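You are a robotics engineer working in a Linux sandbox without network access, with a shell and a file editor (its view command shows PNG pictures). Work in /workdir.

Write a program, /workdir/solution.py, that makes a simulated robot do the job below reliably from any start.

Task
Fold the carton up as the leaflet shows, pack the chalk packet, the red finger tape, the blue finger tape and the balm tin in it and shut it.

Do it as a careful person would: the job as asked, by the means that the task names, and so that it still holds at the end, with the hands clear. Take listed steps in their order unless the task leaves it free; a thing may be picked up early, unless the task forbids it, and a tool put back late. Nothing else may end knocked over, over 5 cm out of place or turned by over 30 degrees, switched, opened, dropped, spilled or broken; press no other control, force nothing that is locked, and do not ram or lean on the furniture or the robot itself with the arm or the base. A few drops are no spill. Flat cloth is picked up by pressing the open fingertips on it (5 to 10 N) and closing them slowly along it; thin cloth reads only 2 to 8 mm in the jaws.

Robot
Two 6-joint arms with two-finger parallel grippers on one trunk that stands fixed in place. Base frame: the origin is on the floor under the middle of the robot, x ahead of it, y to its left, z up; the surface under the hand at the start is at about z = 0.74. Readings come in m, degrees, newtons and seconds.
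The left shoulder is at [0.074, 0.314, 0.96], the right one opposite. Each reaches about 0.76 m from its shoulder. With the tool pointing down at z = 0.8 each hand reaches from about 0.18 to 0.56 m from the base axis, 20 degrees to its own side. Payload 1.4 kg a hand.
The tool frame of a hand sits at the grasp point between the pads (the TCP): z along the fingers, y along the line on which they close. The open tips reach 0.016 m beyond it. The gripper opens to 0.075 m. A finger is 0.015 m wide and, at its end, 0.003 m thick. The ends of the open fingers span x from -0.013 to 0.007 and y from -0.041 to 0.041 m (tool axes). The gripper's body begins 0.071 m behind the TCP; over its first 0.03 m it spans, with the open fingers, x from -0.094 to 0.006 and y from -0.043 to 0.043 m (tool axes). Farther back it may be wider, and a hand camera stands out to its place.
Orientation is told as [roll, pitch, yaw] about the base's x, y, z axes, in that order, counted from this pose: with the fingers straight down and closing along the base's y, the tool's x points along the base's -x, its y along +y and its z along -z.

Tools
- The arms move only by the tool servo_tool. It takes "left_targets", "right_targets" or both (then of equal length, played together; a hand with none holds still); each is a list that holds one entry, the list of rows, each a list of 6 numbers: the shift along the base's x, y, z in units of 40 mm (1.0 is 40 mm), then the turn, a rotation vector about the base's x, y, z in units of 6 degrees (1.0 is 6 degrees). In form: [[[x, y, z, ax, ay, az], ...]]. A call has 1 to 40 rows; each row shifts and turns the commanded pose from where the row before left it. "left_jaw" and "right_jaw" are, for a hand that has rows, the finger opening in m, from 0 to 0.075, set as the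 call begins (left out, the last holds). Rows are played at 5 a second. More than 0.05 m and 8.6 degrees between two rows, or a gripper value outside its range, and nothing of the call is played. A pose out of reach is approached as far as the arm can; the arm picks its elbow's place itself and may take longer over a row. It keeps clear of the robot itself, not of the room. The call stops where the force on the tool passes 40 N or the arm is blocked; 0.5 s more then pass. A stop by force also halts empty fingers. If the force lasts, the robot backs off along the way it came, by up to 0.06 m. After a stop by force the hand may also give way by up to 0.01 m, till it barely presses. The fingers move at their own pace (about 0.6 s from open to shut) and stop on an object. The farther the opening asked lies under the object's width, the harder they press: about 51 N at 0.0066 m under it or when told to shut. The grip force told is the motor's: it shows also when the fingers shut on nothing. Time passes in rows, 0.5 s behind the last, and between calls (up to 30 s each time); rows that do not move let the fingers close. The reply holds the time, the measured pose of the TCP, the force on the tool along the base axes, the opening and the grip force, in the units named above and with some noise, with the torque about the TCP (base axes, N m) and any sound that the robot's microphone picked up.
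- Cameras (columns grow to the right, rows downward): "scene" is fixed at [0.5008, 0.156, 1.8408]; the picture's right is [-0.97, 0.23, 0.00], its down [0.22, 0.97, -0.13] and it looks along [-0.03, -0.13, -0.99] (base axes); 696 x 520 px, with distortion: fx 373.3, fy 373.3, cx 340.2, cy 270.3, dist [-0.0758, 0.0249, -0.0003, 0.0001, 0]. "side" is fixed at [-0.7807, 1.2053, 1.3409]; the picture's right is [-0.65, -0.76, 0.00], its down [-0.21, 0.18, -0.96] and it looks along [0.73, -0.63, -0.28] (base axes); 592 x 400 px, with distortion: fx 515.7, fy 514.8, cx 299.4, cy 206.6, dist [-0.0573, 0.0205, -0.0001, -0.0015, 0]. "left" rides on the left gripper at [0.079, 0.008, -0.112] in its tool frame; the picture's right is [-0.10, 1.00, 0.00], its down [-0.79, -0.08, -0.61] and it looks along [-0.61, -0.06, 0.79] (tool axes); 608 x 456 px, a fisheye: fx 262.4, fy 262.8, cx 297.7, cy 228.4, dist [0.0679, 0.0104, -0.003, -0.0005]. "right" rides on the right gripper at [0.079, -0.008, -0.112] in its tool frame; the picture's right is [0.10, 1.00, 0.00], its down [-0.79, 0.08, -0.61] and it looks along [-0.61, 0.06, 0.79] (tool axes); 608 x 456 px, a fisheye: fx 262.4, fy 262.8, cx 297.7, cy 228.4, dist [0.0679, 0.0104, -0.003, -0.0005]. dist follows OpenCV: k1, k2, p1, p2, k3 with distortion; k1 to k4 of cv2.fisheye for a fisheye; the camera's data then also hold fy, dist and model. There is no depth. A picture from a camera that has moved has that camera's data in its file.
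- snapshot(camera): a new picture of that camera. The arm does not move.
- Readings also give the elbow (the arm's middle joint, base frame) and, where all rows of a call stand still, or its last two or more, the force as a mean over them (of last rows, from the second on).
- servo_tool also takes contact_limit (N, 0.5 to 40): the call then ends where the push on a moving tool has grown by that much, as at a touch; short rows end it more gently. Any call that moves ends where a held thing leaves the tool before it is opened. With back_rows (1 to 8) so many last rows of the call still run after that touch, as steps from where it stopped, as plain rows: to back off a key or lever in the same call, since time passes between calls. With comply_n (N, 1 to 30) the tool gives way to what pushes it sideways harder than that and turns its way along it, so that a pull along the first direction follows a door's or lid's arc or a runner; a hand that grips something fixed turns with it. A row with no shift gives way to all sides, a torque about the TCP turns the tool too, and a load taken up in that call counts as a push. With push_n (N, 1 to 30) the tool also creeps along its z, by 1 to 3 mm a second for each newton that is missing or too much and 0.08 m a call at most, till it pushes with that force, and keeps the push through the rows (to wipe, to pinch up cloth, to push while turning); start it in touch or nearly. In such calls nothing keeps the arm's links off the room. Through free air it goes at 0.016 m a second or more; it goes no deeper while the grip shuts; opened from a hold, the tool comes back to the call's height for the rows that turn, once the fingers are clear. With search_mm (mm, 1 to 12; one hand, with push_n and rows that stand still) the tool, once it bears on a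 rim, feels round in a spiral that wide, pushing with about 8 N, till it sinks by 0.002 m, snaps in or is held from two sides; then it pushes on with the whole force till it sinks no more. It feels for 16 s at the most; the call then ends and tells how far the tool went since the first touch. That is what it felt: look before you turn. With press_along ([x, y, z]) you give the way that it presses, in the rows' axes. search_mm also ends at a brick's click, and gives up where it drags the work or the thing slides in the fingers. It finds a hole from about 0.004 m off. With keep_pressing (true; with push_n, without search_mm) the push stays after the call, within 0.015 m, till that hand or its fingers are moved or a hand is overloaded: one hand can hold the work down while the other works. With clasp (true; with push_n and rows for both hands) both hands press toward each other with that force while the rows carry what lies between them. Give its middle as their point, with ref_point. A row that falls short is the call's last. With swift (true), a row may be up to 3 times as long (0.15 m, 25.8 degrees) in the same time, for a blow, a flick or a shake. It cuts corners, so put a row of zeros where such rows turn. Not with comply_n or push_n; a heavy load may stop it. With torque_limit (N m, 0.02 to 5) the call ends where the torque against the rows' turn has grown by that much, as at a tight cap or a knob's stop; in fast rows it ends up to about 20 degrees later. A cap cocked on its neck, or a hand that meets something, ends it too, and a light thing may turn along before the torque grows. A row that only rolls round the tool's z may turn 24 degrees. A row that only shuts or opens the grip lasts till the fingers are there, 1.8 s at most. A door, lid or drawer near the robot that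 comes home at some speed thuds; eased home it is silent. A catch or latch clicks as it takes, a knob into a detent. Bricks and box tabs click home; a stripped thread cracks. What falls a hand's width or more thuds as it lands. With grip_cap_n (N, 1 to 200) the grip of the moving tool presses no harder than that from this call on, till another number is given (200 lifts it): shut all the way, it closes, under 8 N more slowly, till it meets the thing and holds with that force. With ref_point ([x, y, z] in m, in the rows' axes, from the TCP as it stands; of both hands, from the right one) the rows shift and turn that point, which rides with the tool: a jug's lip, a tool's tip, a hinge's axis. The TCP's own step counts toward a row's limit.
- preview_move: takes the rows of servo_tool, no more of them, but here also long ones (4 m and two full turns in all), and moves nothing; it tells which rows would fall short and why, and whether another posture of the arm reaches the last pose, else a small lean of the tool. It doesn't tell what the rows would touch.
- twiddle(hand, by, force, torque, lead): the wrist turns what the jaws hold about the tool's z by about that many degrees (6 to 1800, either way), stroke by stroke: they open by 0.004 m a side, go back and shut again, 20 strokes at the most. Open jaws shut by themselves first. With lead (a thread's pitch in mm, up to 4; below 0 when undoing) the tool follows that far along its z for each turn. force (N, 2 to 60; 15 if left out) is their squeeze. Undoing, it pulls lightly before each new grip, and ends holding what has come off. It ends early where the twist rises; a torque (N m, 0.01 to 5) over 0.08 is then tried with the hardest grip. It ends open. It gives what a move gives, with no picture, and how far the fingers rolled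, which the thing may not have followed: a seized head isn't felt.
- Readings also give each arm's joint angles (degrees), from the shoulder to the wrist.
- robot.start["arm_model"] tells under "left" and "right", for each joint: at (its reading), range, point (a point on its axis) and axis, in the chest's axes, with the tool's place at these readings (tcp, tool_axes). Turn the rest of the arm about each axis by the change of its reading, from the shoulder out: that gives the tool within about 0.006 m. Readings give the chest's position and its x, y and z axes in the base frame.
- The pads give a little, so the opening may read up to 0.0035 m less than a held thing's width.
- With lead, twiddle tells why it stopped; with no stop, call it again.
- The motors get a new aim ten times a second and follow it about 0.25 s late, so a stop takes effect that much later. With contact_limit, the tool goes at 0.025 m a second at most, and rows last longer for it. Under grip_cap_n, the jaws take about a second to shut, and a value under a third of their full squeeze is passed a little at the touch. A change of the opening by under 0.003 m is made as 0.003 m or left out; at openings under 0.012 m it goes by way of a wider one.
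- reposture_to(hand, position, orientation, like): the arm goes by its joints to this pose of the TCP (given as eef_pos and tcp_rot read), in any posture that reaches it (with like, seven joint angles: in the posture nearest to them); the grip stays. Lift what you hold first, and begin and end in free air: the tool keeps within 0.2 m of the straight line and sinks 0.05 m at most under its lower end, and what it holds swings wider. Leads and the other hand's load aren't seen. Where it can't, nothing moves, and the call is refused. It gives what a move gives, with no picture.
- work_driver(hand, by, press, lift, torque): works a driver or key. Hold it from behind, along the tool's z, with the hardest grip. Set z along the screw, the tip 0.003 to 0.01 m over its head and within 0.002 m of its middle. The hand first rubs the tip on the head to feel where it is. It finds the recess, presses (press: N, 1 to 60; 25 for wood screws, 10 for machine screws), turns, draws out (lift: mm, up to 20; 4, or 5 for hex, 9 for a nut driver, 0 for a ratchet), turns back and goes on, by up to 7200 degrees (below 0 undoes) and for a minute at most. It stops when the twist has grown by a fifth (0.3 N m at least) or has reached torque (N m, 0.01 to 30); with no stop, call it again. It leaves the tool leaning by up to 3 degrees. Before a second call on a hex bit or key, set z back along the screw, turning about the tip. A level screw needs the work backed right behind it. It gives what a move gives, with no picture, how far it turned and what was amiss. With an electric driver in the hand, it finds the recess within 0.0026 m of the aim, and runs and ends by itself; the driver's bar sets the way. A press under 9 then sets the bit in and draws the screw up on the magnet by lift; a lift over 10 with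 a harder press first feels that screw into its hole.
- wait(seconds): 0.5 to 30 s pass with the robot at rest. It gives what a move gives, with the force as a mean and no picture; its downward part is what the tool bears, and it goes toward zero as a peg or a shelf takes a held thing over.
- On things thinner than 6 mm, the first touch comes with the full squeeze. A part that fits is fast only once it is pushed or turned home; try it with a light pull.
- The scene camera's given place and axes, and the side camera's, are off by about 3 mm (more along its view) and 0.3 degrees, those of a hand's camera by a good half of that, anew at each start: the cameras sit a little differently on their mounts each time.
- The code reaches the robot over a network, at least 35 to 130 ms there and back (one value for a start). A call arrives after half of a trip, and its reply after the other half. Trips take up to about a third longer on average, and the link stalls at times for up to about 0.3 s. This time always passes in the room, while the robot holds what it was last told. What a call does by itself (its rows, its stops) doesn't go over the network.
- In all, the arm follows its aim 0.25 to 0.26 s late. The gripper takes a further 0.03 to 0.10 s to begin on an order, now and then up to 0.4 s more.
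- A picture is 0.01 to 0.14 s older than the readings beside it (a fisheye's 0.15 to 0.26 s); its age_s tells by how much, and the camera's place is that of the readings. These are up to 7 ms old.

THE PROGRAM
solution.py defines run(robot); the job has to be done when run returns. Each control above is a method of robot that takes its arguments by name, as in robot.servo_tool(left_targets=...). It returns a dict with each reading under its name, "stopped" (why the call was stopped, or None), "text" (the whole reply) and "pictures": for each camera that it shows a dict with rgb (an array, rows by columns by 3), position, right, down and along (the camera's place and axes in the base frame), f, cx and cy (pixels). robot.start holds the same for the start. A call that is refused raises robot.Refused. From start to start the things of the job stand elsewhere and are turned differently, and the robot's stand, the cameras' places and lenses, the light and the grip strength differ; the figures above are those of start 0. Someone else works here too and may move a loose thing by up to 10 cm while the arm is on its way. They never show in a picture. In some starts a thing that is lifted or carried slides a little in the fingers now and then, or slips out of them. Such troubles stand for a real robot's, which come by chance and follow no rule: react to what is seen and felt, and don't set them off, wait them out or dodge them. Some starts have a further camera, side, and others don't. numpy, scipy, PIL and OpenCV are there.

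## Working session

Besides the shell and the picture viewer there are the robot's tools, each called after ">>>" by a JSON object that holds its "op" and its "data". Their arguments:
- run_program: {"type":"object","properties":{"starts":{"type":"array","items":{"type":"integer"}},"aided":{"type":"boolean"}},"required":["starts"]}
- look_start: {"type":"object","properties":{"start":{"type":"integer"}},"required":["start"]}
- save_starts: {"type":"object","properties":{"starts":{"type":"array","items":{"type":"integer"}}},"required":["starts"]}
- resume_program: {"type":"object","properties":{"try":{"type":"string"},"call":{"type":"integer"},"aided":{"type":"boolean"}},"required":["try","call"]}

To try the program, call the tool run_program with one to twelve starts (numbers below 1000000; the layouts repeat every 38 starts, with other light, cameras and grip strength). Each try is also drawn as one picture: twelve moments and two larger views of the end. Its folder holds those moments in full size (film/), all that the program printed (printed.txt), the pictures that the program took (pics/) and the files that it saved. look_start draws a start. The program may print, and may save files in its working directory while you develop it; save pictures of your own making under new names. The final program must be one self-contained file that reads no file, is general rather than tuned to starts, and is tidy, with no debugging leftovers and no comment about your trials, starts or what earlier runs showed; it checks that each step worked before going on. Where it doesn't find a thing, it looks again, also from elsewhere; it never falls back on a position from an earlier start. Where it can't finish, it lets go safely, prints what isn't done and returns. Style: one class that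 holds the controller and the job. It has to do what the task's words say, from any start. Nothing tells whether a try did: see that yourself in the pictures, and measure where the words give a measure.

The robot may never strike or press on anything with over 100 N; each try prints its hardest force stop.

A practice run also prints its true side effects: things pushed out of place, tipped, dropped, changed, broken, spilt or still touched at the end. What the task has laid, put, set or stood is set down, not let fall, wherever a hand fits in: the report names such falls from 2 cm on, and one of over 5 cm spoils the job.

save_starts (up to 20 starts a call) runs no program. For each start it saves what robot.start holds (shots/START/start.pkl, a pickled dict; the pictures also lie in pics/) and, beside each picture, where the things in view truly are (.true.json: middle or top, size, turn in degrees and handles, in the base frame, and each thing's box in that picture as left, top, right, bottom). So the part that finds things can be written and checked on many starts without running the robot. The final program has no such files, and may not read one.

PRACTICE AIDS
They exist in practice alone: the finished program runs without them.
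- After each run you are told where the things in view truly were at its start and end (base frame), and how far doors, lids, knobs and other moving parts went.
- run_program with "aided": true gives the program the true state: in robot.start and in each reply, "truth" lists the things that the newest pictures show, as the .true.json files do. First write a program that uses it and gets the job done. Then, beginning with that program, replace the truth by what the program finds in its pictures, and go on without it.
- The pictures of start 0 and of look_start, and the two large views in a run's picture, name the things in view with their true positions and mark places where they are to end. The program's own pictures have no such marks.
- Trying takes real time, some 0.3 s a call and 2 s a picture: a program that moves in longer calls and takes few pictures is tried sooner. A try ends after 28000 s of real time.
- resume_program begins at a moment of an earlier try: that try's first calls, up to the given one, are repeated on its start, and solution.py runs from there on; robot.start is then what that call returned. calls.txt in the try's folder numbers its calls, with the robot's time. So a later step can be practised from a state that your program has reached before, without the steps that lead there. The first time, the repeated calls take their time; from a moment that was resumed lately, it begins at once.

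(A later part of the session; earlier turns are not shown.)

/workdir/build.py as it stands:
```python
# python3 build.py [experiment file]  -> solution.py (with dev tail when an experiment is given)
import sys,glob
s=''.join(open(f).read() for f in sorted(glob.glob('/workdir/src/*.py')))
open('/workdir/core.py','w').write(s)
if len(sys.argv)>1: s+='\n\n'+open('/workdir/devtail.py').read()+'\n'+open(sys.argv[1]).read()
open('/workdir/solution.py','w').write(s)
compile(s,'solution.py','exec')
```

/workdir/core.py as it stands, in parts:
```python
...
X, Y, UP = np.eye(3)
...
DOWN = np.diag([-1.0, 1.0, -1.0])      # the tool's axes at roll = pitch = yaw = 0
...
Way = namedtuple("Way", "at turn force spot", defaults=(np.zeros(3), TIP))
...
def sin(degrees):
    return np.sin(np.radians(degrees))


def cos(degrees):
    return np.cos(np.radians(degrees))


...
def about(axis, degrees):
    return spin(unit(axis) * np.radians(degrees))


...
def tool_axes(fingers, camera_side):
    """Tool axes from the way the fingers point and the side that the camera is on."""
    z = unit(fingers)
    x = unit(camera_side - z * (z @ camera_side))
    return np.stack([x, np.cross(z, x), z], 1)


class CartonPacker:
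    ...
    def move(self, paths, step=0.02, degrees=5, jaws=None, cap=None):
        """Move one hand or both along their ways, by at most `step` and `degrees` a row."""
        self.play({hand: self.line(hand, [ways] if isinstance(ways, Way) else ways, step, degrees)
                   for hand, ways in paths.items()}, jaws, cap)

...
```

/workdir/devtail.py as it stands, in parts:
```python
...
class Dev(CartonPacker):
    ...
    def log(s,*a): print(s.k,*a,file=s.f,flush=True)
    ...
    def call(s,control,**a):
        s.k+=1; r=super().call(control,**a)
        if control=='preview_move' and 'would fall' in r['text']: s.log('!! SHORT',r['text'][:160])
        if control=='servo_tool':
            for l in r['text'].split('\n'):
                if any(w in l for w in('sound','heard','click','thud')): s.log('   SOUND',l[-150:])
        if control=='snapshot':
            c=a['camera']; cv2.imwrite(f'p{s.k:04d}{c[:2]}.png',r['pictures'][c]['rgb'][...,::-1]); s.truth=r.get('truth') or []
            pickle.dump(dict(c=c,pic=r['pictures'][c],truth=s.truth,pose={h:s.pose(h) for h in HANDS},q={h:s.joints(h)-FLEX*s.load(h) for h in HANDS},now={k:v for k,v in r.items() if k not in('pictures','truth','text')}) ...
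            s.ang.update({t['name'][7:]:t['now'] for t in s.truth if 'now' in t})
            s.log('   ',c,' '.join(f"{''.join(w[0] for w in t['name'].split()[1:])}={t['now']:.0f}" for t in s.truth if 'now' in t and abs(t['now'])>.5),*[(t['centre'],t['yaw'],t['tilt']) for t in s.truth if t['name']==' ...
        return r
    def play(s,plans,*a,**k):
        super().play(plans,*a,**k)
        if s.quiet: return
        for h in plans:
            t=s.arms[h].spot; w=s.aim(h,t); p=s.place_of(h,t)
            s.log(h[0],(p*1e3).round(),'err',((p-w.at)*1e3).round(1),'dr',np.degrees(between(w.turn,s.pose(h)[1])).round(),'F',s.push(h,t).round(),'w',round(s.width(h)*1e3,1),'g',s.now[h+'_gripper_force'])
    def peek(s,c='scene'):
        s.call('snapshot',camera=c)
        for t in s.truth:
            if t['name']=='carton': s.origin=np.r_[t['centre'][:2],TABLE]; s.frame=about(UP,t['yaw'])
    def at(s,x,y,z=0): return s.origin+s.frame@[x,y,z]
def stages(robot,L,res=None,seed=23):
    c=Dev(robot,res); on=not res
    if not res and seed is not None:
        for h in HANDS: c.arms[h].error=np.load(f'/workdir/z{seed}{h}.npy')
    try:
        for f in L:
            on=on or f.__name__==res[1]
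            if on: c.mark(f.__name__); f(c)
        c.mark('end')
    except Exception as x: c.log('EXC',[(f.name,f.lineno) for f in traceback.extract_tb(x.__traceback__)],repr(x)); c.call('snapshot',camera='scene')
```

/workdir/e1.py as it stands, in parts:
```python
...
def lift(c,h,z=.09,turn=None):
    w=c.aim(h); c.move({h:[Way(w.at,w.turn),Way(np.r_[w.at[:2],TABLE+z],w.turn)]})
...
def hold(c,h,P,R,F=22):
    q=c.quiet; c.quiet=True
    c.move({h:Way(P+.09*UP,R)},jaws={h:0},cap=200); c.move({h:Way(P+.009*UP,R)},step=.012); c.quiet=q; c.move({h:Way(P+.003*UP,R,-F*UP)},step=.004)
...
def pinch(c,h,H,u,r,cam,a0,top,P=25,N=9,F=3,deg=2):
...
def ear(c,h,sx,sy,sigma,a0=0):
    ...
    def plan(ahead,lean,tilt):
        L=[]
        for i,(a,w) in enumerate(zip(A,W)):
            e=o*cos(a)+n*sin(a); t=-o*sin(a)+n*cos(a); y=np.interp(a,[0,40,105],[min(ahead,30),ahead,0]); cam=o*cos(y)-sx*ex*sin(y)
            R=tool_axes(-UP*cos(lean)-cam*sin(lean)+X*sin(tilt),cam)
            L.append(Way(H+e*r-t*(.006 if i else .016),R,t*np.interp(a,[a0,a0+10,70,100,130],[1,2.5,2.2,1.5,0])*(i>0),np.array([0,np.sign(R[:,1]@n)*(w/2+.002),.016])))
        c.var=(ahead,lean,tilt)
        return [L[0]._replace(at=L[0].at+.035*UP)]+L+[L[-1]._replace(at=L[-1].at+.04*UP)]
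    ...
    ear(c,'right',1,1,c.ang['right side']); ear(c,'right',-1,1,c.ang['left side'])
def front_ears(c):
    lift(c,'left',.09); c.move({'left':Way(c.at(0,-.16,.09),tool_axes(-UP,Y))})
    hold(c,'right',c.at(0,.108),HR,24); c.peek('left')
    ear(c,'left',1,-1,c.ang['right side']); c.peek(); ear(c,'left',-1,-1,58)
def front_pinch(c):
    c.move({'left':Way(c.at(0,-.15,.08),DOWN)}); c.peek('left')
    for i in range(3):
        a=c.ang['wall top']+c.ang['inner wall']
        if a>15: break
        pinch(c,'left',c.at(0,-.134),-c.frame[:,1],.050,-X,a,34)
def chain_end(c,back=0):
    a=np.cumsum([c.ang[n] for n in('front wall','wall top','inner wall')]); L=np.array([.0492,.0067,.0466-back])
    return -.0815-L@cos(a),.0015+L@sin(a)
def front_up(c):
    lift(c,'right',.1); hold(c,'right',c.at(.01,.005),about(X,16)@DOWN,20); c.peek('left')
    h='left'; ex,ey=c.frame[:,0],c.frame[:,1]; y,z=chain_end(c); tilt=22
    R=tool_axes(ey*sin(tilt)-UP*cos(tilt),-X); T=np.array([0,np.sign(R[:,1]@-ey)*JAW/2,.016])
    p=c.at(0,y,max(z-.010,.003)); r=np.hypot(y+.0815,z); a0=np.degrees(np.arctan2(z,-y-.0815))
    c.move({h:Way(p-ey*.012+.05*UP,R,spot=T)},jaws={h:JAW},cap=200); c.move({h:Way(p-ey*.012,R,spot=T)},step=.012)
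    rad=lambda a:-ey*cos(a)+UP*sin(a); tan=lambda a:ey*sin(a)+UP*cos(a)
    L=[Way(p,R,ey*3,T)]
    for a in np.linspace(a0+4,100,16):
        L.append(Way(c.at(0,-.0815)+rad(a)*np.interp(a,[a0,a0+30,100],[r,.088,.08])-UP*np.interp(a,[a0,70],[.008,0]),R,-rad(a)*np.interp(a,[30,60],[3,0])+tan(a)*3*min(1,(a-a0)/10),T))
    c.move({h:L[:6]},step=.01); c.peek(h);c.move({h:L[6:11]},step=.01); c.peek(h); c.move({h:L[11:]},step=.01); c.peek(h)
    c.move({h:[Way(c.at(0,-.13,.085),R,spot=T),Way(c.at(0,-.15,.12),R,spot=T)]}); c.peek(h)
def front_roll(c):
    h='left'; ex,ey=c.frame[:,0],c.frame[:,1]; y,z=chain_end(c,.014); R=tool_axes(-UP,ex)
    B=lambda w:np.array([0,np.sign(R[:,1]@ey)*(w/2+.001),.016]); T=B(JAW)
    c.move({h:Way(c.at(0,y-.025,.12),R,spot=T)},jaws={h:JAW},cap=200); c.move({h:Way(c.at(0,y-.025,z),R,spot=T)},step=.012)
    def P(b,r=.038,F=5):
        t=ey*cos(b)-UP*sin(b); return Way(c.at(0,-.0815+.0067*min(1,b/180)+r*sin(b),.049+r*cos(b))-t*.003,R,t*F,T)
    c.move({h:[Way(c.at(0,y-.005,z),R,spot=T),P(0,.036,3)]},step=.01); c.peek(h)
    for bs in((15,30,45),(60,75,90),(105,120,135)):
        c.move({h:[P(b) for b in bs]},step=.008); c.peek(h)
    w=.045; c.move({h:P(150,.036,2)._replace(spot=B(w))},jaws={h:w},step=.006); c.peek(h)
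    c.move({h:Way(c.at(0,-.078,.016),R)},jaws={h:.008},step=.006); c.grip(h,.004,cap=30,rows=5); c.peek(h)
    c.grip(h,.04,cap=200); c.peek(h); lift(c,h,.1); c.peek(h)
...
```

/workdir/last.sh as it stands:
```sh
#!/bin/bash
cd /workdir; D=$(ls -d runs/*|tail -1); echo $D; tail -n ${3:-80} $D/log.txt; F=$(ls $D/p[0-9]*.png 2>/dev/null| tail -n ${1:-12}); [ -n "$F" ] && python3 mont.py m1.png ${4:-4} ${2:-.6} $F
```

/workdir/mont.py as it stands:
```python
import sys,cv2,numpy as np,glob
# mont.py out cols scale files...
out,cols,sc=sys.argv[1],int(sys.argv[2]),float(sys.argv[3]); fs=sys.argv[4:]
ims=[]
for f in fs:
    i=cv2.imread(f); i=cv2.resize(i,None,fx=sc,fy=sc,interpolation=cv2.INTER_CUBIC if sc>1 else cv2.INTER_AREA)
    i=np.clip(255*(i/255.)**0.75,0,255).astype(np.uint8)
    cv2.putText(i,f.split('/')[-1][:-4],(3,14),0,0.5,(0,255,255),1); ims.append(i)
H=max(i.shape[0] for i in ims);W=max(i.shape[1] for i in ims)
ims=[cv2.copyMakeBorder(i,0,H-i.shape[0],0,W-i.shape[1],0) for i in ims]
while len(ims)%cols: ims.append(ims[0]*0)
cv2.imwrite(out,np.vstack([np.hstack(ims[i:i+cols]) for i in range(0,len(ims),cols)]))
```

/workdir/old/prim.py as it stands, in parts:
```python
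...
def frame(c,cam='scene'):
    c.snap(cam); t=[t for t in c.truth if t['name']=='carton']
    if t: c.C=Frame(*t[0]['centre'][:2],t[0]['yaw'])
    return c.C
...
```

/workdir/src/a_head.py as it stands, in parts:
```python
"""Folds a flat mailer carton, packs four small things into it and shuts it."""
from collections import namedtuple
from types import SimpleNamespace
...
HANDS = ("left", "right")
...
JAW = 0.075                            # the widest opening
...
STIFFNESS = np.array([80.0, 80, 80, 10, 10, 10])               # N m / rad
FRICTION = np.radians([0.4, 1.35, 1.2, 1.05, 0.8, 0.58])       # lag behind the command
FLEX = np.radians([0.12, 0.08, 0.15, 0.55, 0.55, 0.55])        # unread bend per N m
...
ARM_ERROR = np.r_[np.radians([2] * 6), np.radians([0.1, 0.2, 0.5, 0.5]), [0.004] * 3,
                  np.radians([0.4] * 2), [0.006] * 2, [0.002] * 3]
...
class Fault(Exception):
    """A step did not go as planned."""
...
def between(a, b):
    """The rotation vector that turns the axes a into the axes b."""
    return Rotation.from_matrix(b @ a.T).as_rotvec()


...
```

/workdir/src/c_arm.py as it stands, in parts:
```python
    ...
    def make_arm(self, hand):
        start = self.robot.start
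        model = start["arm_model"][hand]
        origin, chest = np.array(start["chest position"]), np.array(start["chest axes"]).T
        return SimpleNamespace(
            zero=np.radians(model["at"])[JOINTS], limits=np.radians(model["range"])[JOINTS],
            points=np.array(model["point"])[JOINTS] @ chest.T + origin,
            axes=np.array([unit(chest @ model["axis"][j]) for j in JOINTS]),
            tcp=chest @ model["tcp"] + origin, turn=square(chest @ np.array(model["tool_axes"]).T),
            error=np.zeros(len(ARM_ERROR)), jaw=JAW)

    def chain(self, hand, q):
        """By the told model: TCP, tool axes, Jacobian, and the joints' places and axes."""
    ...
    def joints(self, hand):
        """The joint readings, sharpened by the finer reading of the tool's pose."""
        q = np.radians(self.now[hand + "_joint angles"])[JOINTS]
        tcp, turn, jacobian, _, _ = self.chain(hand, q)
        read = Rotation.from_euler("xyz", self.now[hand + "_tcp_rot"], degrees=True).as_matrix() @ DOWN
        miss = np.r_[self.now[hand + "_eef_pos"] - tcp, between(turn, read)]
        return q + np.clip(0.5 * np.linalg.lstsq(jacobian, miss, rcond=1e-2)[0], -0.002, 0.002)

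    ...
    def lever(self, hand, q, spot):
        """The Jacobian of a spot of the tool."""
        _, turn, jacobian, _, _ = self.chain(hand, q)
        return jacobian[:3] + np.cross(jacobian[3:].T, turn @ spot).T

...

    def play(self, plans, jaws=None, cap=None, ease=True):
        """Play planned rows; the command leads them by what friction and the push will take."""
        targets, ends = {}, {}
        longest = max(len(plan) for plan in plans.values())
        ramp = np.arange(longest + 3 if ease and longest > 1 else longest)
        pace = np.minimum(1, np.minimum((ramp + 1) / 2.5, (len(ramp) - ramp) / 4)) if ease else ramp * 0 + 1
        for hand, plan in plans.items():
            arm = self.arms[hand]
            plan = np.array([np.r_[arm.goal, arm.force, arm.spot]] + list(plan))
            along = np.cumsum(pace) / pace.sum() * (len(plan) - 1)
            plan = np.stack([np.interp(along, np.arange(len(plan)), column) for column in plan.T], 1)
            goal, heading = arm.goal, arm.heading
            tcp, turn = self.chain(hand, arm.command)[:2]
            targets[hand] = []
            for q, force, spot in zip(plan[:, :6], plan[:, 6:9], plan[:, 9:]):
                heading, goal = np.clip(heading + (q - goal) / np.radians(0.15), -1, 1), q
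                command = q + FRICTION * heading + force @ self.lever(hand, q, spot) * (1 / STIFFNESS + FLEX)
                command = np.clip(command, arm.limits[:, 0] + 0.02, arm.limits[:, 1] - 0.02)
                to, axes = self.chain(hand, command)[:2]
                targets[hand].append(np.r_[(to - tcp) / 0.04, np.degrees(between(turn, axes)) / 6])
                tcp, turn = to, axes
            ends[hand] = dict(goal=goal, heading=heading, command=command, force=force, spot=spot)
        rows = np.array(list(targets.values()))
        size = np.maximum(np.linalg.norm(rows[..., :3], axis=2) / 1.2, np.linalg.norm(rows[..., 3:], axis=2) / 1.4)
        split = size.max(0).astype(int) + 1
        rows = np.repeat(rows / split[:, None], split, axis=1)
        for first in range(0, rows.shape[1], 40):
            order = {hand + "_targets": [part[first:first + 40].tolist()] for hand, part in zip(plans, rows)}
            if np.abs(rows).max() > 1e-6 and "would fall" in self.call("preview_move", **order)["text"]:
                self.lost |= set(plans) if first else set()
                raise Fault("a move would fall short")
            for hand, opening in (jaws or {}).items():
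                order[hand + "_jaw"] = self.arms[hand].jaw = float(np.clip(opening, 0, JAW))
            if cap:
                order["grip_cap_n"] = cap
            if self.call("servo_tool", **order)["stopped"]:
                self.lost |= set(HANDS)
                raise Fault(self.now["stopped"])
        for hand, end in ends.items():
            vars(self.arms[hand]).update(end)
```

```bash
cd /workdir && python3 - <<'E'
s=open('src/c_arm.py').read()
a=s.index('    def play(')
s=s[:a]+'''    def play(self, plans, jaws=None, cap=None, ease=True):
        """Play planned rows; the command leads them by what friction and the push will take."""
        commands, ends = {}, {}
        longest = max(len(plan) for plan in plans.values())
        ramp = np.arange(longest + 3 if ease and longest > 1 else longest)
        pace = np.minimum(1, np.minimum((ramp + 1) / 2.5, (len(ramp) - ramp) / 4)) if ease else ramp * 0 + 1
        for hand, plan in plans.items():
            arm = self.arms[hand]
            plan = np.array([np.r_[arm.goal, arm.force, arm.spot]] + list(plan))
            along = np.cumsum(pace) / pace.sum() * (len(plan) - 1)
            plan = np.stack([np.interp(along, np.arange(len(plan)), column) for column in plan.T], 1)
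            goal, heading, commands[hand] = arm.goal, arm.heading, []
            for q, force, spot in zip(plan[:, :6], plan[:, 6:9], plan[:, 9:]):
                heading, goal = np.clip(heading + (q - goal) / np.radians(0.15), -1, 1), q
                command = q + FRICTION * heading + force @ self.lever(hand, q, spot) * (1 / STIFFNESS + FLEX)
                commands[hand].append(np.clip(command, arm.limits[:, 0] + 0.02, arm.limits[:, 1] - 0.02))
            ends[hand] = dict(goal=goal, heading=heading, force=force, spot=spot)
        extras = {hand + "_jaw": float(np.clip(opening, 0, JAW)) for hand, opening in (jaws or {}).items()}
        self.send(commands, dict(extras, grip_cap_n=cap) if cap else extras)
        for hand, end in ends.items():
            vars(self.arms[hand]).update(end)

    def rows(self, hand, commands):
        """The rows of servo_tool that lead through these commanded joint angles."""
        poses = [self.chain(hand, q)[:2] for q in [self.arms[hand].command, *commands]]
        return np.array([np.r_[(b[0] - a[0]) / 0.04, np.degrees(between(a[1], b[1])) / 6]
                         for a, b in zip(poses, poses[1:])])

    def send(self, commands, extras):
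        """Send commanded joint angles to the robot, as many at a time as it takes."""
        hands = list(commands)
        todo = np.array(list(commands.values()))
        while todo.shape[1]:
            rows = np.array([self.rows(hand, part) for hand, part in zip(hands, todo)])
            size = np.maximum(np.linalg.norm(rows[..., :3], axis=2) / 1.2, np.linalg.norm(rows[..., 3:], axis=2) / 1.4)
            split = size.max(0).astype(int) + 1
            count = np.searchsorted(np.cumsum(split), 40, side="right")
            rows = np.repeat(rows[:, :count] / split[:count, None], split[:count], axis=1)
            order = {hand + "_targets": [part.tolist()] for hand, part in zip(hands, rows)}
            if np.abs(rows).max() > 1e-6 and "would fall" in self.call("preview_move", **order)["text"]:
                raise Fault("a move would fall short")
            stopped = self.call("servo_tool", **order, **extras)["stopped"]
            for hand, part in zip(hands, todo):
                self.arms[hand].command = self.joints(hand) if stopped else part[count - 1]
            if stopped and "held thing left" not in stopped:
                self.lost |= set(HANDS)
                raise Fault(stopped)
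            if stopped:
                count = np.searchsorted(np.cumsum(split), int(re.search(r"row (\\d+)", stopped)[1]))
            todo = todo[:, count:]
'''
s=s.replace("error=np.zeros(len(ARM_ERROR)), jaw=JAW)","error=np.zeros(len(ARM_ERROR)))")
open('src/c_arm.py','w').write(s)
s=open('src/a_head.py').read()
s=s.replace("from collections import","import re\nfrom collections import")
open('src/a_head.py','w').write(s)
s=open('devtail.py').read()
s=s.replace("        if control=='servo_tool':\n","        if control=='servo_tool':\n            if r['stopped']: s.log('!! STOP',r['stopped'])\n")
s=s.replace("s.k+=1; r=super().call(control,**a)\n","s.k+=1; r=super().call(control,**a)\n        print(s.k,control,r['text'],file=open('texts.txt','a'))\n")
open('devtail.py','w').write(s)
E
python3 build.py e1.py
```

```text
(no output)
```

>>> {"op": "resume_program", "data": {"try": "runs/030_start23", "call": 158, "aided": true}}

```text
start 23: the program ran to its end; ended at 352 s after 120 calls; force stops 0; side effects: kit box is still touched; picture: runs/035_start23/film.png
truly, at the start (base frame, m): carton middle [0.348, 0.058, 0.741], turned -174.0 degrees; chalk packet middle [0.317, 0.348, 0.752], turned -179.0 degrees; carton inside top [0.348, 0.057, 0.743], turned -174.0 degrees; finger tape middle [0.357, 0.425, 0.75], turned -7.0 degrees; finger tape middle [0.62, -0.343, 0.75], turned 4.0 degrees; balm tin middle [0.534, -0.228, 0.75], turned 34.0 degrees; carton inner wall middle [0.332, 0.219, 0.741], turned to -0.0 degrees (shut 90.0, open 0.0); carton wall top middle [0.335, 0.192, 0.741], turned to -0.0 degrees (shut 90.0, open 0.0); carton front wall middle [0.338, 0.164, 0.741], turned to -0.0 degrees (shut 90.0, open 0.0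); carton left front ear middle [0.458, 0.177, 0.741], turned to -0.0 degrees (shut 90.0, open 0.0); carton right back ear middle [0.238, -0.059, 0.741], turned to 0.0 degrees (shut 90.0, open 0.0); carton right front ear middle [0.217, 0.153, 0.741], turned to -0.0 degrees (shut 90.0, open 0.0); carton right lid wing middle [0.259, -0.162, 0.741], turned to 0.0 degrees (shut 90.0, open 0.0); carton back wall middle [0.359, -0.047, 0.741], turned to -0.0 degrees (shut 90.0, open 0.0); carton right side middle [0.228, 0.046, 0.741], turned to 0.0 degrees (shut 90.0, open 0.0); carton lid middle [0.369, -0.148, 0.741], turned to 0.0 degrees (shut 90.0, open 0.0)
truly, at the end (base frame, m): carton middle [0.39, 0.082, 0.741], turned -176.0 degrees; chalk packet middle [0.317, 0.348, 0.752], turned -179.0 degrees; carton inside top [0.39, 0.08, 0.743], turned -176.0 degrees; finger tape middle [0.357, 0.425, 0.75], turned -7.0 degrees; finger tape middle [0.62, -0.343, 0.75], turned 4.0 degrees; balm tin middle [0.534, -0.228, 0.75], turned 34.0 degrees; carton right side middle [0.286, 0.075, 0.765], turned to 72.2 degrees (shut 90.0, open 0.0); carton right back ear middle [0.317, 0.001, 0.773], turned to 95.3 degrees (shut 90.0, open 0.0); carton back wall middle [0.397, -0.024, 0.741], turned to 0.0 degrees (shut 90.0, open 0.0); carton right front ear middle [0.309, 0.152, 0.774], turned to 94.9 degrees (shut 90.0, open 0.0); carton front wall middle [0.383, 0.188, 0.742], turned to 0.5 degrees (shut 90.0, open 0.0); carton left back ear middle [0.477, 0.008, 0.775], turned to 87.5 degrees (shut 90.0, open 0.0); carton left side middle [0.497, 0.088, 0.764], turned to 65.1 degrees (shut 90.0, open 0.0); carton wall top middle [0.381, 0.215, 0.743], turned to 12.9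 degrees (shut 90.0, open 0.0); carton inner wall middle [0.38, 0.24, 0.754], turned to 12.8 degrees (shut 90.0, open 0.0); carton left front ear middle [0.49, 0.196, 0.763], turned to -1.3 degrees (shut 90.0, open 0.0)
truly, parts that move: carton inner wall turns from 90 (shut) to 0 (open) degrees: -0 at the start, -0.1 to 35.8 on the way, 12.8 at the end; carton wall top turns from 90 (shut) to 0 (open) degrees: -0 at the start, -0 to 26.6 on the way, 12.9 at the end; carton front wall turns from 90 (shut) to 0 (open) degrees: -0 at the start, -0.1 to 0.5 on the way, 0.5 at the end; carton left front ear turns from 90 (shut) to 0 (open) degrees: -0 at the start, -2.6 to -0 on the way, -1.3 at the end; carton right back ear turns from 90 (shut) to 0 (open) degrees: 0 at the start, 0 to 95.5 on the way, 95.3 at the end; carton right front ear turns from 90 (shut) to 0 (open) degrees: -0 at the start, -0.7 to 172 on the way, 94.9 at the end; carton right lid wing turns from 90 (shut) to 0 (open) degrees: 0 at the start, 0 to 0.1 on the way, 0.1 at the end; carton back wall turns from 90 (shut) to 0 (open) degrees: -0 at the start, -0 to 2.2 on the way, 0 at the end
```

```bash
cd /workdir && ./last.sh 20 .55 200 5 | tail -n +14; D=$(ls -d runs/*|tail -1); head -c 1200 $D/texts.txt
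```

```text
184 l [304. 121. 772.] err [ 2.2  3.5 -1.5] dr [ 1. -0.  0.] F [-0. -1.  0.] w 25.6 g 0.3
185     left rfe=154 rs=72 rbe=95 lbe=88 ([0.39, 0.082, 0.741], -176.0, 0)
187 l [303. 120. 774.] err [9.  6.2 2.8] dr [ 2. -2.  1.] F [-1. -2. -3.] w 7.7 g 18.0
188 l [304. 120. 775.] err [9.8 6.  2.9] dr [ 2. -2.  1.] F [-1. -2. -3.] w 7.0 g 55.0
189     left rfe=172 rs=92 rbe=95 lbe=88 ([0.39, 0.082, 0.741], -176.0, 0)
193     left rfe=95 rs=72 rbe=95 lbe=88 ([0.39, 0.082, 0.742], -176.0, 0)
194     scene rfe=95 rs=72 rbe=95 lbe=88 ([0.39, 0.082, 0.742], -176.0, 0)
195 l [298. 118. 813.] err [4.2 4.1 1.6] dr [ 1. -1.  1.] F [-0. -1. -2.] w 55.0 g 0.1
196 ear (45, 20, 0)
202 l [464. 155. 789.] err [ 3.  -8.9  1.9] dr [-2. -1.  0.] F [ 0. -0. -1.] w 55.0 g 0.1
203     left lfe=-1 rbe=95 ls=57 lbe=88 ([0.39, 0.082, 0.741], -176.0, 0)
205 l [470. 140. 785.] err [ 2.6 -3.9  0.9] dr [-1. -0. -0.] F [ 0.  1. -1.] w 44.2 g 0.2
207 l [484. 130. 776.] err [ 2.8 -0.3  0.3] dr [ 0. -1. -0.] F [-0.  0.  0.] w 26.2 g 0.1
208     left ls=58 lfe=-1 rbe=95 lbe=88 ([0.39, 0.082, 0.741], -176.0, 0)
210 l [500. 129. 776.] err [11.8  2.1  5.1] dr [ 0. -2.  1.] F [-0. -1. -2.] w 7.0 g 4.0
211 l [500. 129. 776.] err [11.8  2.1  5. ] dr [ 0. -2.  1.] F [-0. -1. -2.] w 7.0 g 4.7
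212     left ls=63 lfe=-1 rbe=95 lbe=88 ([0.39, 0.082, 0.741], -176.0, 0)
216     left ls=65 lfe=-1 rbe=95 lbe=88 rs=72 ([0.39, 0.082, 0.741], -176.0, 0)
216 #### stage front_pinch
218 l [377. 233. 818.] err [-2.5  1.6 -1.6] dr [ 4. -1. -1.] F [-1. -1.  1.] w 30.1 g 0.1
219     left rbe=95 lbe=88 rfe=95 lfe=-1 ([0.39, 0.082, 0.741], -176.0, 0)
237 pinch a0=-0 N=9 F=3 P=25 w0=66.9,66.9 | 12 w65.6 g8.9 | 23 w63.7 g5.3 | 34 w60.8 g4.1
238     left iw=6 wt=7 rbe=95 lbe=88 rfe=95 lfe=-1 ([0.39, 0.082, 0.742], -176.0, 0)
256 pinch a0=13 N=9 F=3 P=25 w0=67.2,67.2 | 12 w61.4 g10.1 | 23 w57.3 g6.0 | 34 w50.9 g5.9
257     left iw=12 wt=9 rbe=95 lbe=88 rfe=95 lfe=-1 ([0.39, 0.082, 0.742], -176.0, 0)
257 #### stage front_up
259 r [398. -24. 843.] err [0.8 1.6 3.2] dr [ 1.  1. -0.] F [-0.  1. -3.] w 0.0 g 36.9
265 r [377.  76. 746.] err [-3.3 -0.   2.6] dr [ 0. -0.  0.] F [ -0.  -1. -19.] w 0.0 g 37.2
266     left iw=12 wt=9 rs=72 rbe=95 rfe=95 lbe=88 ls=65 lfe=-1 ([0.39, 0.082, 0.741], -176.0, 0)
268 l [371. 277. 798.] err [-5.8  3.1 -1.9] dr [ 4. -0.  0.] F [ 0. -1.  5.] w 74.9 g 0.0
270 l [374. 276. 748.] err [-2.6  1.7 -1.4] dr [ 3. -1. -0.] F [-0. -0.  5.] w 74.9 g 0.1
272 l [380. 226. 793.] err [ 0.5 -7.5  2.7] dr [ 1. -1. -0.] F [ 0. -2.  6.] w 74.9 g 0.1
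273     left iw=13 wt=13 rs=72 rbe=95 rfe=95 lbe=88 ls=65 lfe=-1 ([0.39, 0.082, 0.741], -176.0, 0)
275 l [387. 185. 824.] err [  5.4 -12.8   7.2] dr [ 0. -2. -0.] F [ 0. -0.  6.] w 74.9 g 0.0
276     left rs=72 rbe=95 rfe=95 lbe=88 ls=65 wt=13 iw=13 lfe=-1 ([0.39, 0.082, 0.741], -176.0, 0)
277 !! SHORT left hand would fall short: row 8 (row 8: the arm would meet the other arm; short by 0.004 m and 0.0 degrees; no clear posture reaches the last pose from here; 
277 EXC [('stages', 346), ('front_up', 471), ('move', 244), ('play', 329), ('play', 269), ('send', 291)] Fault('a move would fall short')
278     scene rs=72 rbe=95 rfe=95 lbe=88 ls=65 wt=13 iw=13 lfe=-1 ([0.39, 0.082, 0.741], -176.0, 0)
159 preview_move every row is in reach
160 servo_tool time: 213.8
left_eef_pos: [0.386, 0.1364, 0.8482]
left_tcp_rot: [-31.6, -1.7, -0.5]
left_wrist_force: [-0.6, -1.0, -2.8]
left_torque: [-0.02, 0.0, 0.01]
left_width: 0.0
left_gripper_force: 37.1
left_joint angles: [11.8, 28.5, 0.0, 105.7, 37.3, 59.4, 13.2]
left_elbow: [0.2031, 0.2702, 1.192]
right_eef_pos: [0.487, 0.0447, 0.827]
right_tcp_rot: [-12.2, -26.0, 97.6]
right_wrist_force: [0.8, -0.2, -1.9]
right_torque: [0.05, -0.06, 0.0]
right_width: 0.0304
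right_gripper_force: 0.1
right_joint angles: [37.9, 51.9, 0.0, 66.4, 37.3, 74.7, -53.5]
right_elbow: [0.24, -0.1601, 1.1231]
left joints allow a turn about the tool's z of: [130.0, -110.0]
chest position: [-0.0, 0.0, 0.9598]
chest axes: [[1.0, 0.0, 0.0], [0.0, 1.0, 0.0], [0.0, 0.0, 1.0]]
161 preview_move every row is in reach
162 servo_tool time: 218.8
left_eef_pos: [0.3758, 0.2413, 0.8477]
left_tcp_rot: [1.5, -0.6, -90.9]
left_wrist_force: [3.3, 0.2, -0.2]
left_torque: [-0.05, 0.02, 0.0]
left_width: 0.0
left_gripper_force: 37.3
left_joint angles: [17.9, 18.5, 0.0, 114.2, 45.7, 89.8, -72.9]
left_elbow: [0.1589, 0.2679, 1.21]
right_eef_pos: [0.4875, 0.0453, 0.8279]
right_tcp_rot: [-
```

View /workdir/m1.png

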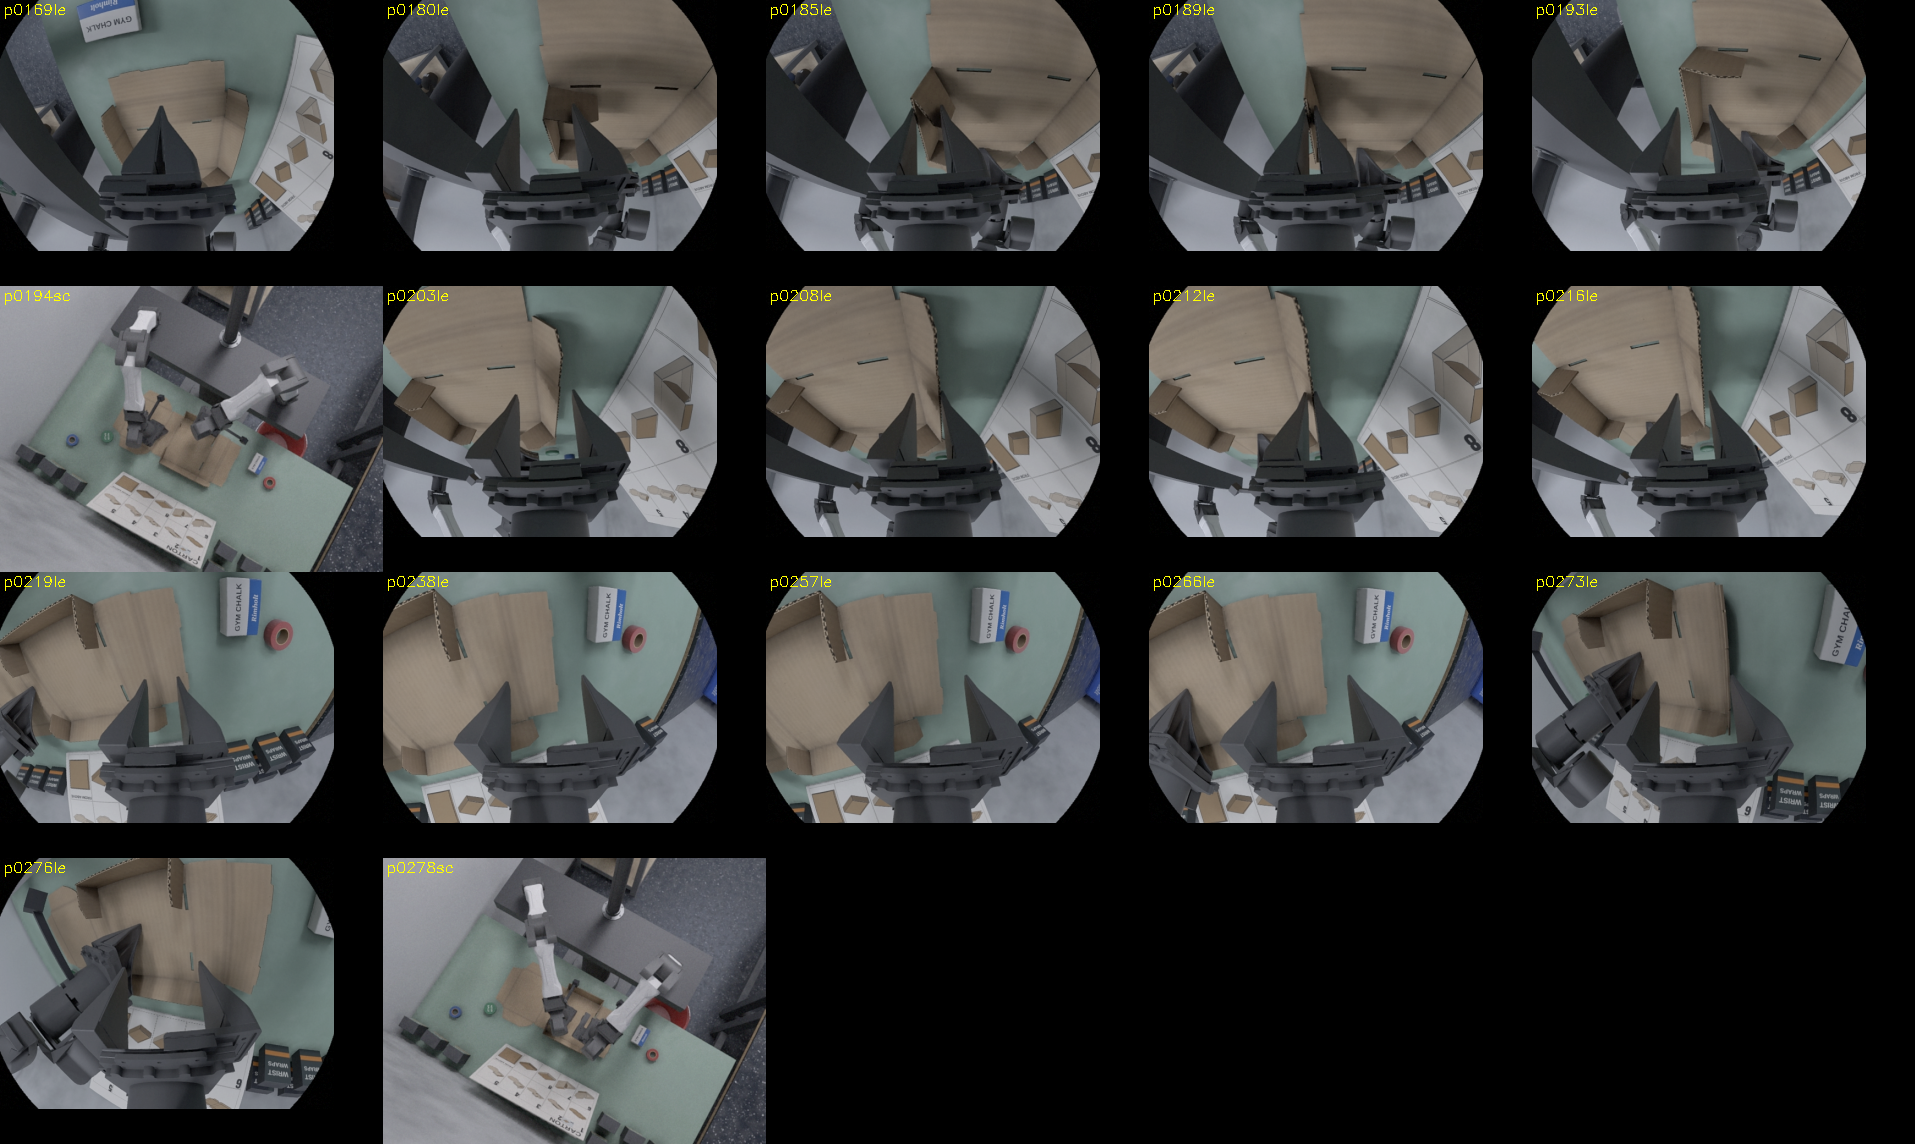

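```bash
cd /workdir && python3 - <<'E'
s=open('x_prim.py').read()
s=s.replace("[min(ahead,30),ahead,0]","[min(ahead,20),ahead,0]")
s=s.replace("H+e*r-t*(.006 if i else .016),R","H+e*r-(t*.006 if i else -sx*ex*(.017+.02*cos(sigma))),R")
s=s.replace("pinch(c,'left',c.at(0,-.134),-c.frame[:,1],.050,-X,a,34)","pinch(c,'left',c.at(0,-.134),-c.frame[:,1],.050,-X,a,34,N=14)")
a=s.index('def front_up'); b=s.index('def front_roll')
s=s[:a]+'''def front_up(c):
    lift(c,'right',.1); hold(c,'right',c.at(.01,.01),about(X,18)@DOWN,22); c.peek('left')
    h='left'; ex,ey=c.frame[:,0],c.frame[:,1]; y,z=chain_end(c); tilt=45
    R=tool_axes(ey*sin(tilt)-UP*cos(tilt),-X); T=np.array([0,np.sign(R[:,1]@-ey)*JAW/2,.016])
    p=c.at(0,y+z-.006,.005); r=-(y+z-.006)-.0815
    c.move({h:Way(c.at(0,y-.012,.06),R,spot=T)},jaws={h:JAW},cap=200); c.move({h:Way(c.at(0,y-.012,.005),R,spot=T)},step=.012)
    rad=lambda a:-ey*cos(a)+UP*sin(a); tan=lambda a:ey*sin(a)+UP*cos(a)
    L=[Way(p,R,ey*2,T)]
    for a in np.linspace(8,105,16):
        L.append(Way(c.at(0,-.0815)+rad(a)*np.interp(a,[4,30,100],[r,.072,.07]),R,-rad(a)*np.interp(a,[30,60],[2,0])+tan(a)*3.5*min(1,a/20),T))
    c.move({h:L[:1]},step=.01); c.peek(h); c.move({h:L[1:6]},step=.01); c.peek(h);c.move({h:L[6:11]},step=.01); c.peek(h); c.move({h:L[11:]},step=.01); c.peek(h)
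    c.move({h:[Way(c.at(0,-.11,.07),R,spot=T),Way(c.at(0,-.15,.075),R,spot=T),Way(c.at(0,-.17,.12),R,spot=T)]}); c.peek(h)
'''+s[b:]
s=s.replace("def front_ears(c):","def front_ears(c):")
s=s.replace("ear(c,'left',1,-1,c.ang['right side']); c.peek(); ear(c,'left',-1,-1,58)","ear(c,'left',1,-1,c.ang['right side']); c.peek()\ndef far_ear(c): ear(c,'left',-1,-1,58)")
open('x_prim.py','w').write(s)
E
cat x_prim.py > e1.py; cat >> e1.py <<'E'
def run(robot): stages(robot,[front_ears,far_ear,front_pinch,front_up,front_roll],res=(30,'front_ears'))
E
python3 build.py e1.py
```

```text
(no output)
```

>>> {"op": "resume_program", "data": {"try": "runs/030_start23", "call": 158, "aided": true}}

```text
start 23: the program ran to its end; ended at 232 s after 15 calls; force stops 0; side effects: kit box back is still touched; picture: runs/036_start23/film.png
truly, at the start (base frame, m): carton middle [0.348, 0.058, 0.741], turned -174.0 degrees; chalk packet middle [0.317, 0.348, 0.752], turned -179.0 degrees; carton inside top [0.348, 0.057, 0.743], turned -174.0 degrees; finger tape middle [0.357, 0.425, 0.75], turned -7.0 degrees; finger tape middle [0.62, -0.343, 0.75], turned 4.0 degrees; balm tin middle [0.534, -0.228, 0.75], turned 34.0 degrees; carton inner wall middle [0.332, 0.219, 0.741], turned to -0.0 degrees (shut 90.0, open 0.0); carton wall top middle [0.335, 0.192, 0.741], turned to -0.0 degrees (shut 90.0, open 0.0); carton front wall middle [0.338, 0.164, 0.741], turned to -0.0 degrees (shut 90.0, open 0.0); carton left front ear middle [0.458, 0.177, 0.741], turned to -0.0 degrees (shut 90.0, open 0.0); carton right back ear middle [0.238, -0.059, 0.741], turned to 0.0 degrees (shut 90.0, open 0.0); carton right front ear middle [0.217, 0.153, 0.741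], turned to -0.0 degrees (shut 90.0, open 0.0); carton right lid wing middle [0.259, -0.162, 0.741], turned to 0.0 degrees (shut 90.0, open 0.0); carton back wall middle [0.359, -0.047, 0.741], turned to -0.0 degrees (shut 90.0, open 0.0); carton right side middle [0.228, 0.046, 0.741], turned to 0.0 degrees (shut 90.0, open 0.0); carton lid middle [0.369, -0.148, 0.741], turned to 0.0 degrees (shut 90.0, open 0.0)
truly, at the end (base frame, m): carton middle [0.39, 0.082, 0.741], turned -176.0 degrees; chalk packet middle [0.317, 0.348, 0.752], turned -179.0 degrees; carton inside top [0.39, 0.08, 0.743], turned -176.0 degrees; finger tape middle [0.357, 0.425, 0.75], turned -7.0 degrees; finger tape middle [0.62, -0.343, 0.75], turned 4.0 degrees; balm tin middle [0.534, -0.228, 0.75], turned 34.0 degrees; carton back wall middle [0.397, -0.025, 0.741], turned to -0.0 degrees (shut 90.0, open 0.0); carton right back ear middle [0.318, 0.001, 0.773], turned to 95.5 degrees (shut 90.0, open 0.0); carton lid middle [0.403, -0.125, 0.742], turned to 0.1 degrees (shut 90.0, open 0.0); carton left back ear middle [0.481, 0.008, 0.777], turned to 87.6 degrees (shut 90.0, open 0.0); carton inner wall middle [0.38, 0.243, 0.742], turned to -0.0 degrees (shut 90.0, open 0.0); carton wall top middle [0.382, 0.215, 0.742], turned to -0.0 degrees (shut 90.0, open 0.0); carton front wall middle [0.383, 0.188, 0.742], turned to 0.0 degrees (shut 90.0, open 0.0); carton right lid wing middle [0.293, -0.136, 0.742], turned to 0.1 degrees (shut 90.0, open 0.0); carton right front ear middle [0.28, 0.182, 0.765], turned to -0.7 degrees (shut 90.0, open 0.0); carton left lid wing middle [0.514, -0.121, 0.742], turned to 0.1 degrees (shut 90.0, open 0.0)
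truly, parts that move: carton inner wall turns from 90 (shut) to 0 (open) degrees: -0 at the start, -0 to -0 on the way, -0 at the end; carton wall top turns from 90 (shut) to 0 (open) degrees: -0 at the start, -0 to -0 on the way, -0 at the end; carton front wall turns from 90 (shut) to 0 (open) degrees: -0 at the start, -0 to -0 on the way, 0 at the end; carton left front ear turns from 90 (shut) to 0 (open) degrees: -0 at the start, -1.3 to -0 on the way, -1.3 at the end; carton right back ear turns from 90 (shut) to 0 (open) degrees: 0 at the start, 0 to 95.5 on the way, 95.5 at the end; carton right front ear turns from 90 (shut) to 0 (open) degrees: -0 at the start, -0.7 to -0 on the way, -0.7 at the end; carton right lid wing turns from 90 (shut) to 0 (open) degrees: 0 at the start, 0 to 0.1 on the way, 0.1 at the end; carton back wall turns from 90 (shut) to 0 (open) degrees: -0 at the start, -0 to -0 on the way, -0 at the end
```

```bash
cd /workdir && ./last.sh 20 .55 200 5 | tail -n +18
```

```text
(no output)
```

View /workdir/m1.png

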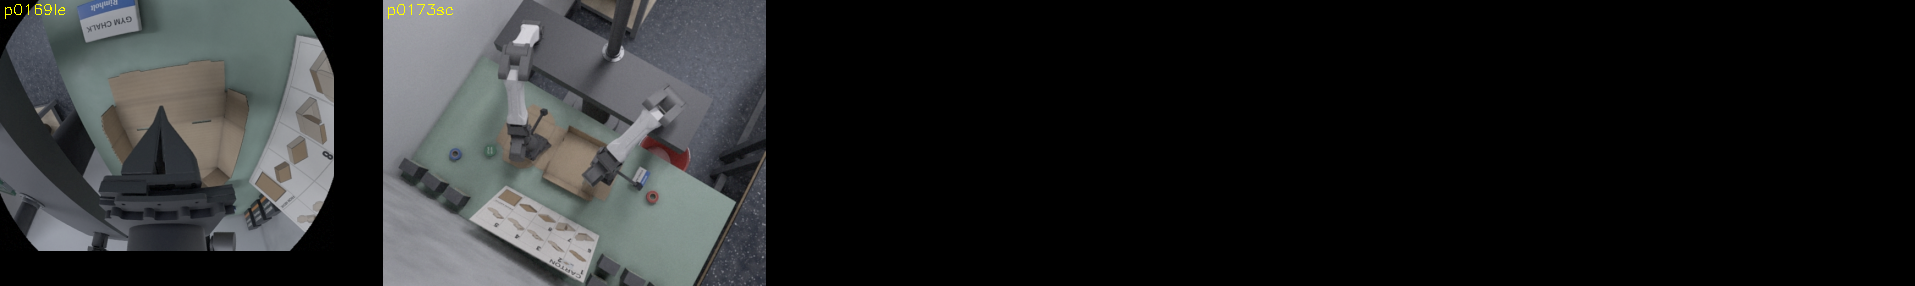

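```bash
cd /workdir && python3 - <<'E'
s=open('devtail.py').read()
s=s.replace("c=Dev(robot,res); on=not res","c=Dev(robot,res); on=True")
open('devtail.py','w').write(s)
s=open('x_prim.py').read()
s=s.replace("ear(c,'left',-1,-1,58)","ear(c,'left',-1,-1,c.ang['left side'])")
open('x_prim.py','w').write(s)
E
cat > go.sh <<'E'
#!/bin/bash
# go.sh "f1,f2" RUN STAGE
cd /workdir; cat x_prim.py > e1.py
if [ -n "$2" ]; then echo "def run(robot): stages(robot,[$1],res=($2,'$3'))" >> e1.py; grep "#### stage $3\$" runs/$(printf %03d $2)_*/log.txt; else echo "def run(robot): stages(robot,[$1])" >> e1.py; fi
python3 build.py e1.py
E
chmod +x go.sh; ./go.sh far_ear,front_pinch,front_up,front_roll 35 front_pinch
```

```text
216 #### stage front_pinch
```

>>> {"op": "resume_program", "data": {"try": "runs/035_start23", "call": 216, "aided": true}}

```text
start 23: the program ran to its end; ended at 432 s after 136 calls; force stops 0; side effects: kit box is still touched; picture: runs/037_start23/film.png
truly, at the start (base frame, m): carton middle [0.348, 0.058, 0.741], turned -174.0 degrees; chalk packet middle [0.317, 0.348, 0.752], turned -179.0 degrees; carton inside top [0.348, 0.057, 0.743], turned -174.0 degrees; finger tape middle [0.357, 0.425, 0.75], turned -7.0 degrees; finger tape middle [0.62, -0.343, 0.75], turned 4.0 degrees; balm tin middle [0.534, -0.228, 0.75], turned 34.0 degrees; carton inner wall middle [0.332, 0.219, 0.741], turned to -0.0 degrees (shut 90.0, open 0.0); carton wall top middle [0.335, 0.192, 0.741], turned to -0.0 degrees (shut 90.0, open 0.0); carton front wall middle [0.338, 0.164, 0.741], turned to -0.0 degrees (shut 90.0, open 0.0); carton left front ear middle [0.458, 0.177, 0.741], turned to -0.0 degrees (shut 90.0, open 0.0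); carton right back ear middle [0.238, -0.059, 0.741], turned to 0.0 degrees (shut 90.0, open 0.0); carton right front ear middle [0.217, 0.153, 0.741], turned to -0.0 degrees (shut 90.0, open 0.0); carton right lid wing middle [0.259, -0.162, 0.741], turned to 0.0 degrees (shut 90.0, open 0.0); carton back wall middle [0.359, -0.047, 0.741], turned to -0.0 degrees (shut 90.0, open 0.0); carton right side middle [0.228, 0.046, 0.741], turned to 0.0 degrees (shut 90.0, open 0.0); carton lid middle [0.369, -0.148, 0.741], turned to 0.0 degrees (shut 90.0, open 0.0)
truly, at the end (base frame, m): carton middle [0.39, 0.082, 0.741], turned -176.0 degrees; chalk packet middle [0.317, 0.348, 0.752], turned -179.0 degrees; carton inside top [0.39, 0.08, 0.743], turned -176.0 degrees; finger tape middle [0.357, 0.425, 0.75], turned -7.0 degrees; finger tape middle [0.62, -0.343, 0.75], turned 4.0 degrees; balm tin middle [0.534, -0.228, 0.75], turned 34.0 degrees; carton inner wall middle [0.383, 0.189, 0.813], turned to 29.1 degrees (shut 90.0, open 0.0); carton wall top middle [0.383, 0.191, 0.786], turned to 11.7 degrees (shut 90.0, open 0.0); carton right back ear middle [0.318, 0.001, 0.773], turned to 95.3 degrees (shut 90.0, open 0.0); carton right side middle [0.287, 0.075, 0.765], turned to 73.0 degrees (shut 90.0, open 0.0); carton back wall middle [0.397, -0.024, 0.742], turned to 0.0 degrees (shut 90.0, open 0.0); carton front wall middle [0.384, 0.177, 0.762], turned to 56.6 degrees (shut 90.0, open 0.0); carton left back ear middle [0.473, 0.007, 0.773], turned to 87.4 degrees (shut 90.0, open 0.0); carton right front ear middle [0.31, 0.152, 0.773], turned to 94.9 degrees (shut 90.0, open 0.0); carton left front ear middle [0.461, 0.16, 0.773], turned to 98.2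 degrees (shut 90.0, open 0.0); carton left side middle [0.494, 0.088, 0.765], turned to 72.9 degrees (shut 90.0, open 0.0)
truly, parts that move: carton inner wall turns from 90 (shut) to 0 (open) degrees: -0 at the start, -0.3 to 53.7 on the way, 29.1 at the end; carton wall top turns from 90 (shut) to 0 (open) degrees: -0 at the start, -0 to 25.4 on the way, 11.7 at the end; carton front wall turns from 90 (shut) to 0 (open) degrees: -0 at the start, -0.1 to 99 on the way, 56.6 at the end; carton left front ear turns from 90 (shut) to 0 (open) degrees: -0 at the start, -2.6 to 172 on the way, 98.2 at the end; carton right back ear turns from 90 (shut) to 0 (open) degrees: 0 at the start, 0 to 95.5 on the way, 95.3 at the end; carton right front ear turns from 90 (shut) to 0 (open) degrees: -0 at the start, -0.7 to 172 on the way, 94.9 at the end; carton right lid wing turns from 90 (shut) to 0 (open) degrees: 0 at the start, 0 to 0.1 on the way, 0.1 at the end; carton back wall turns from 90 (shut) to 0 (open) degrees: -0 at the start, -0 to 4 on the way, 0 at the end
```

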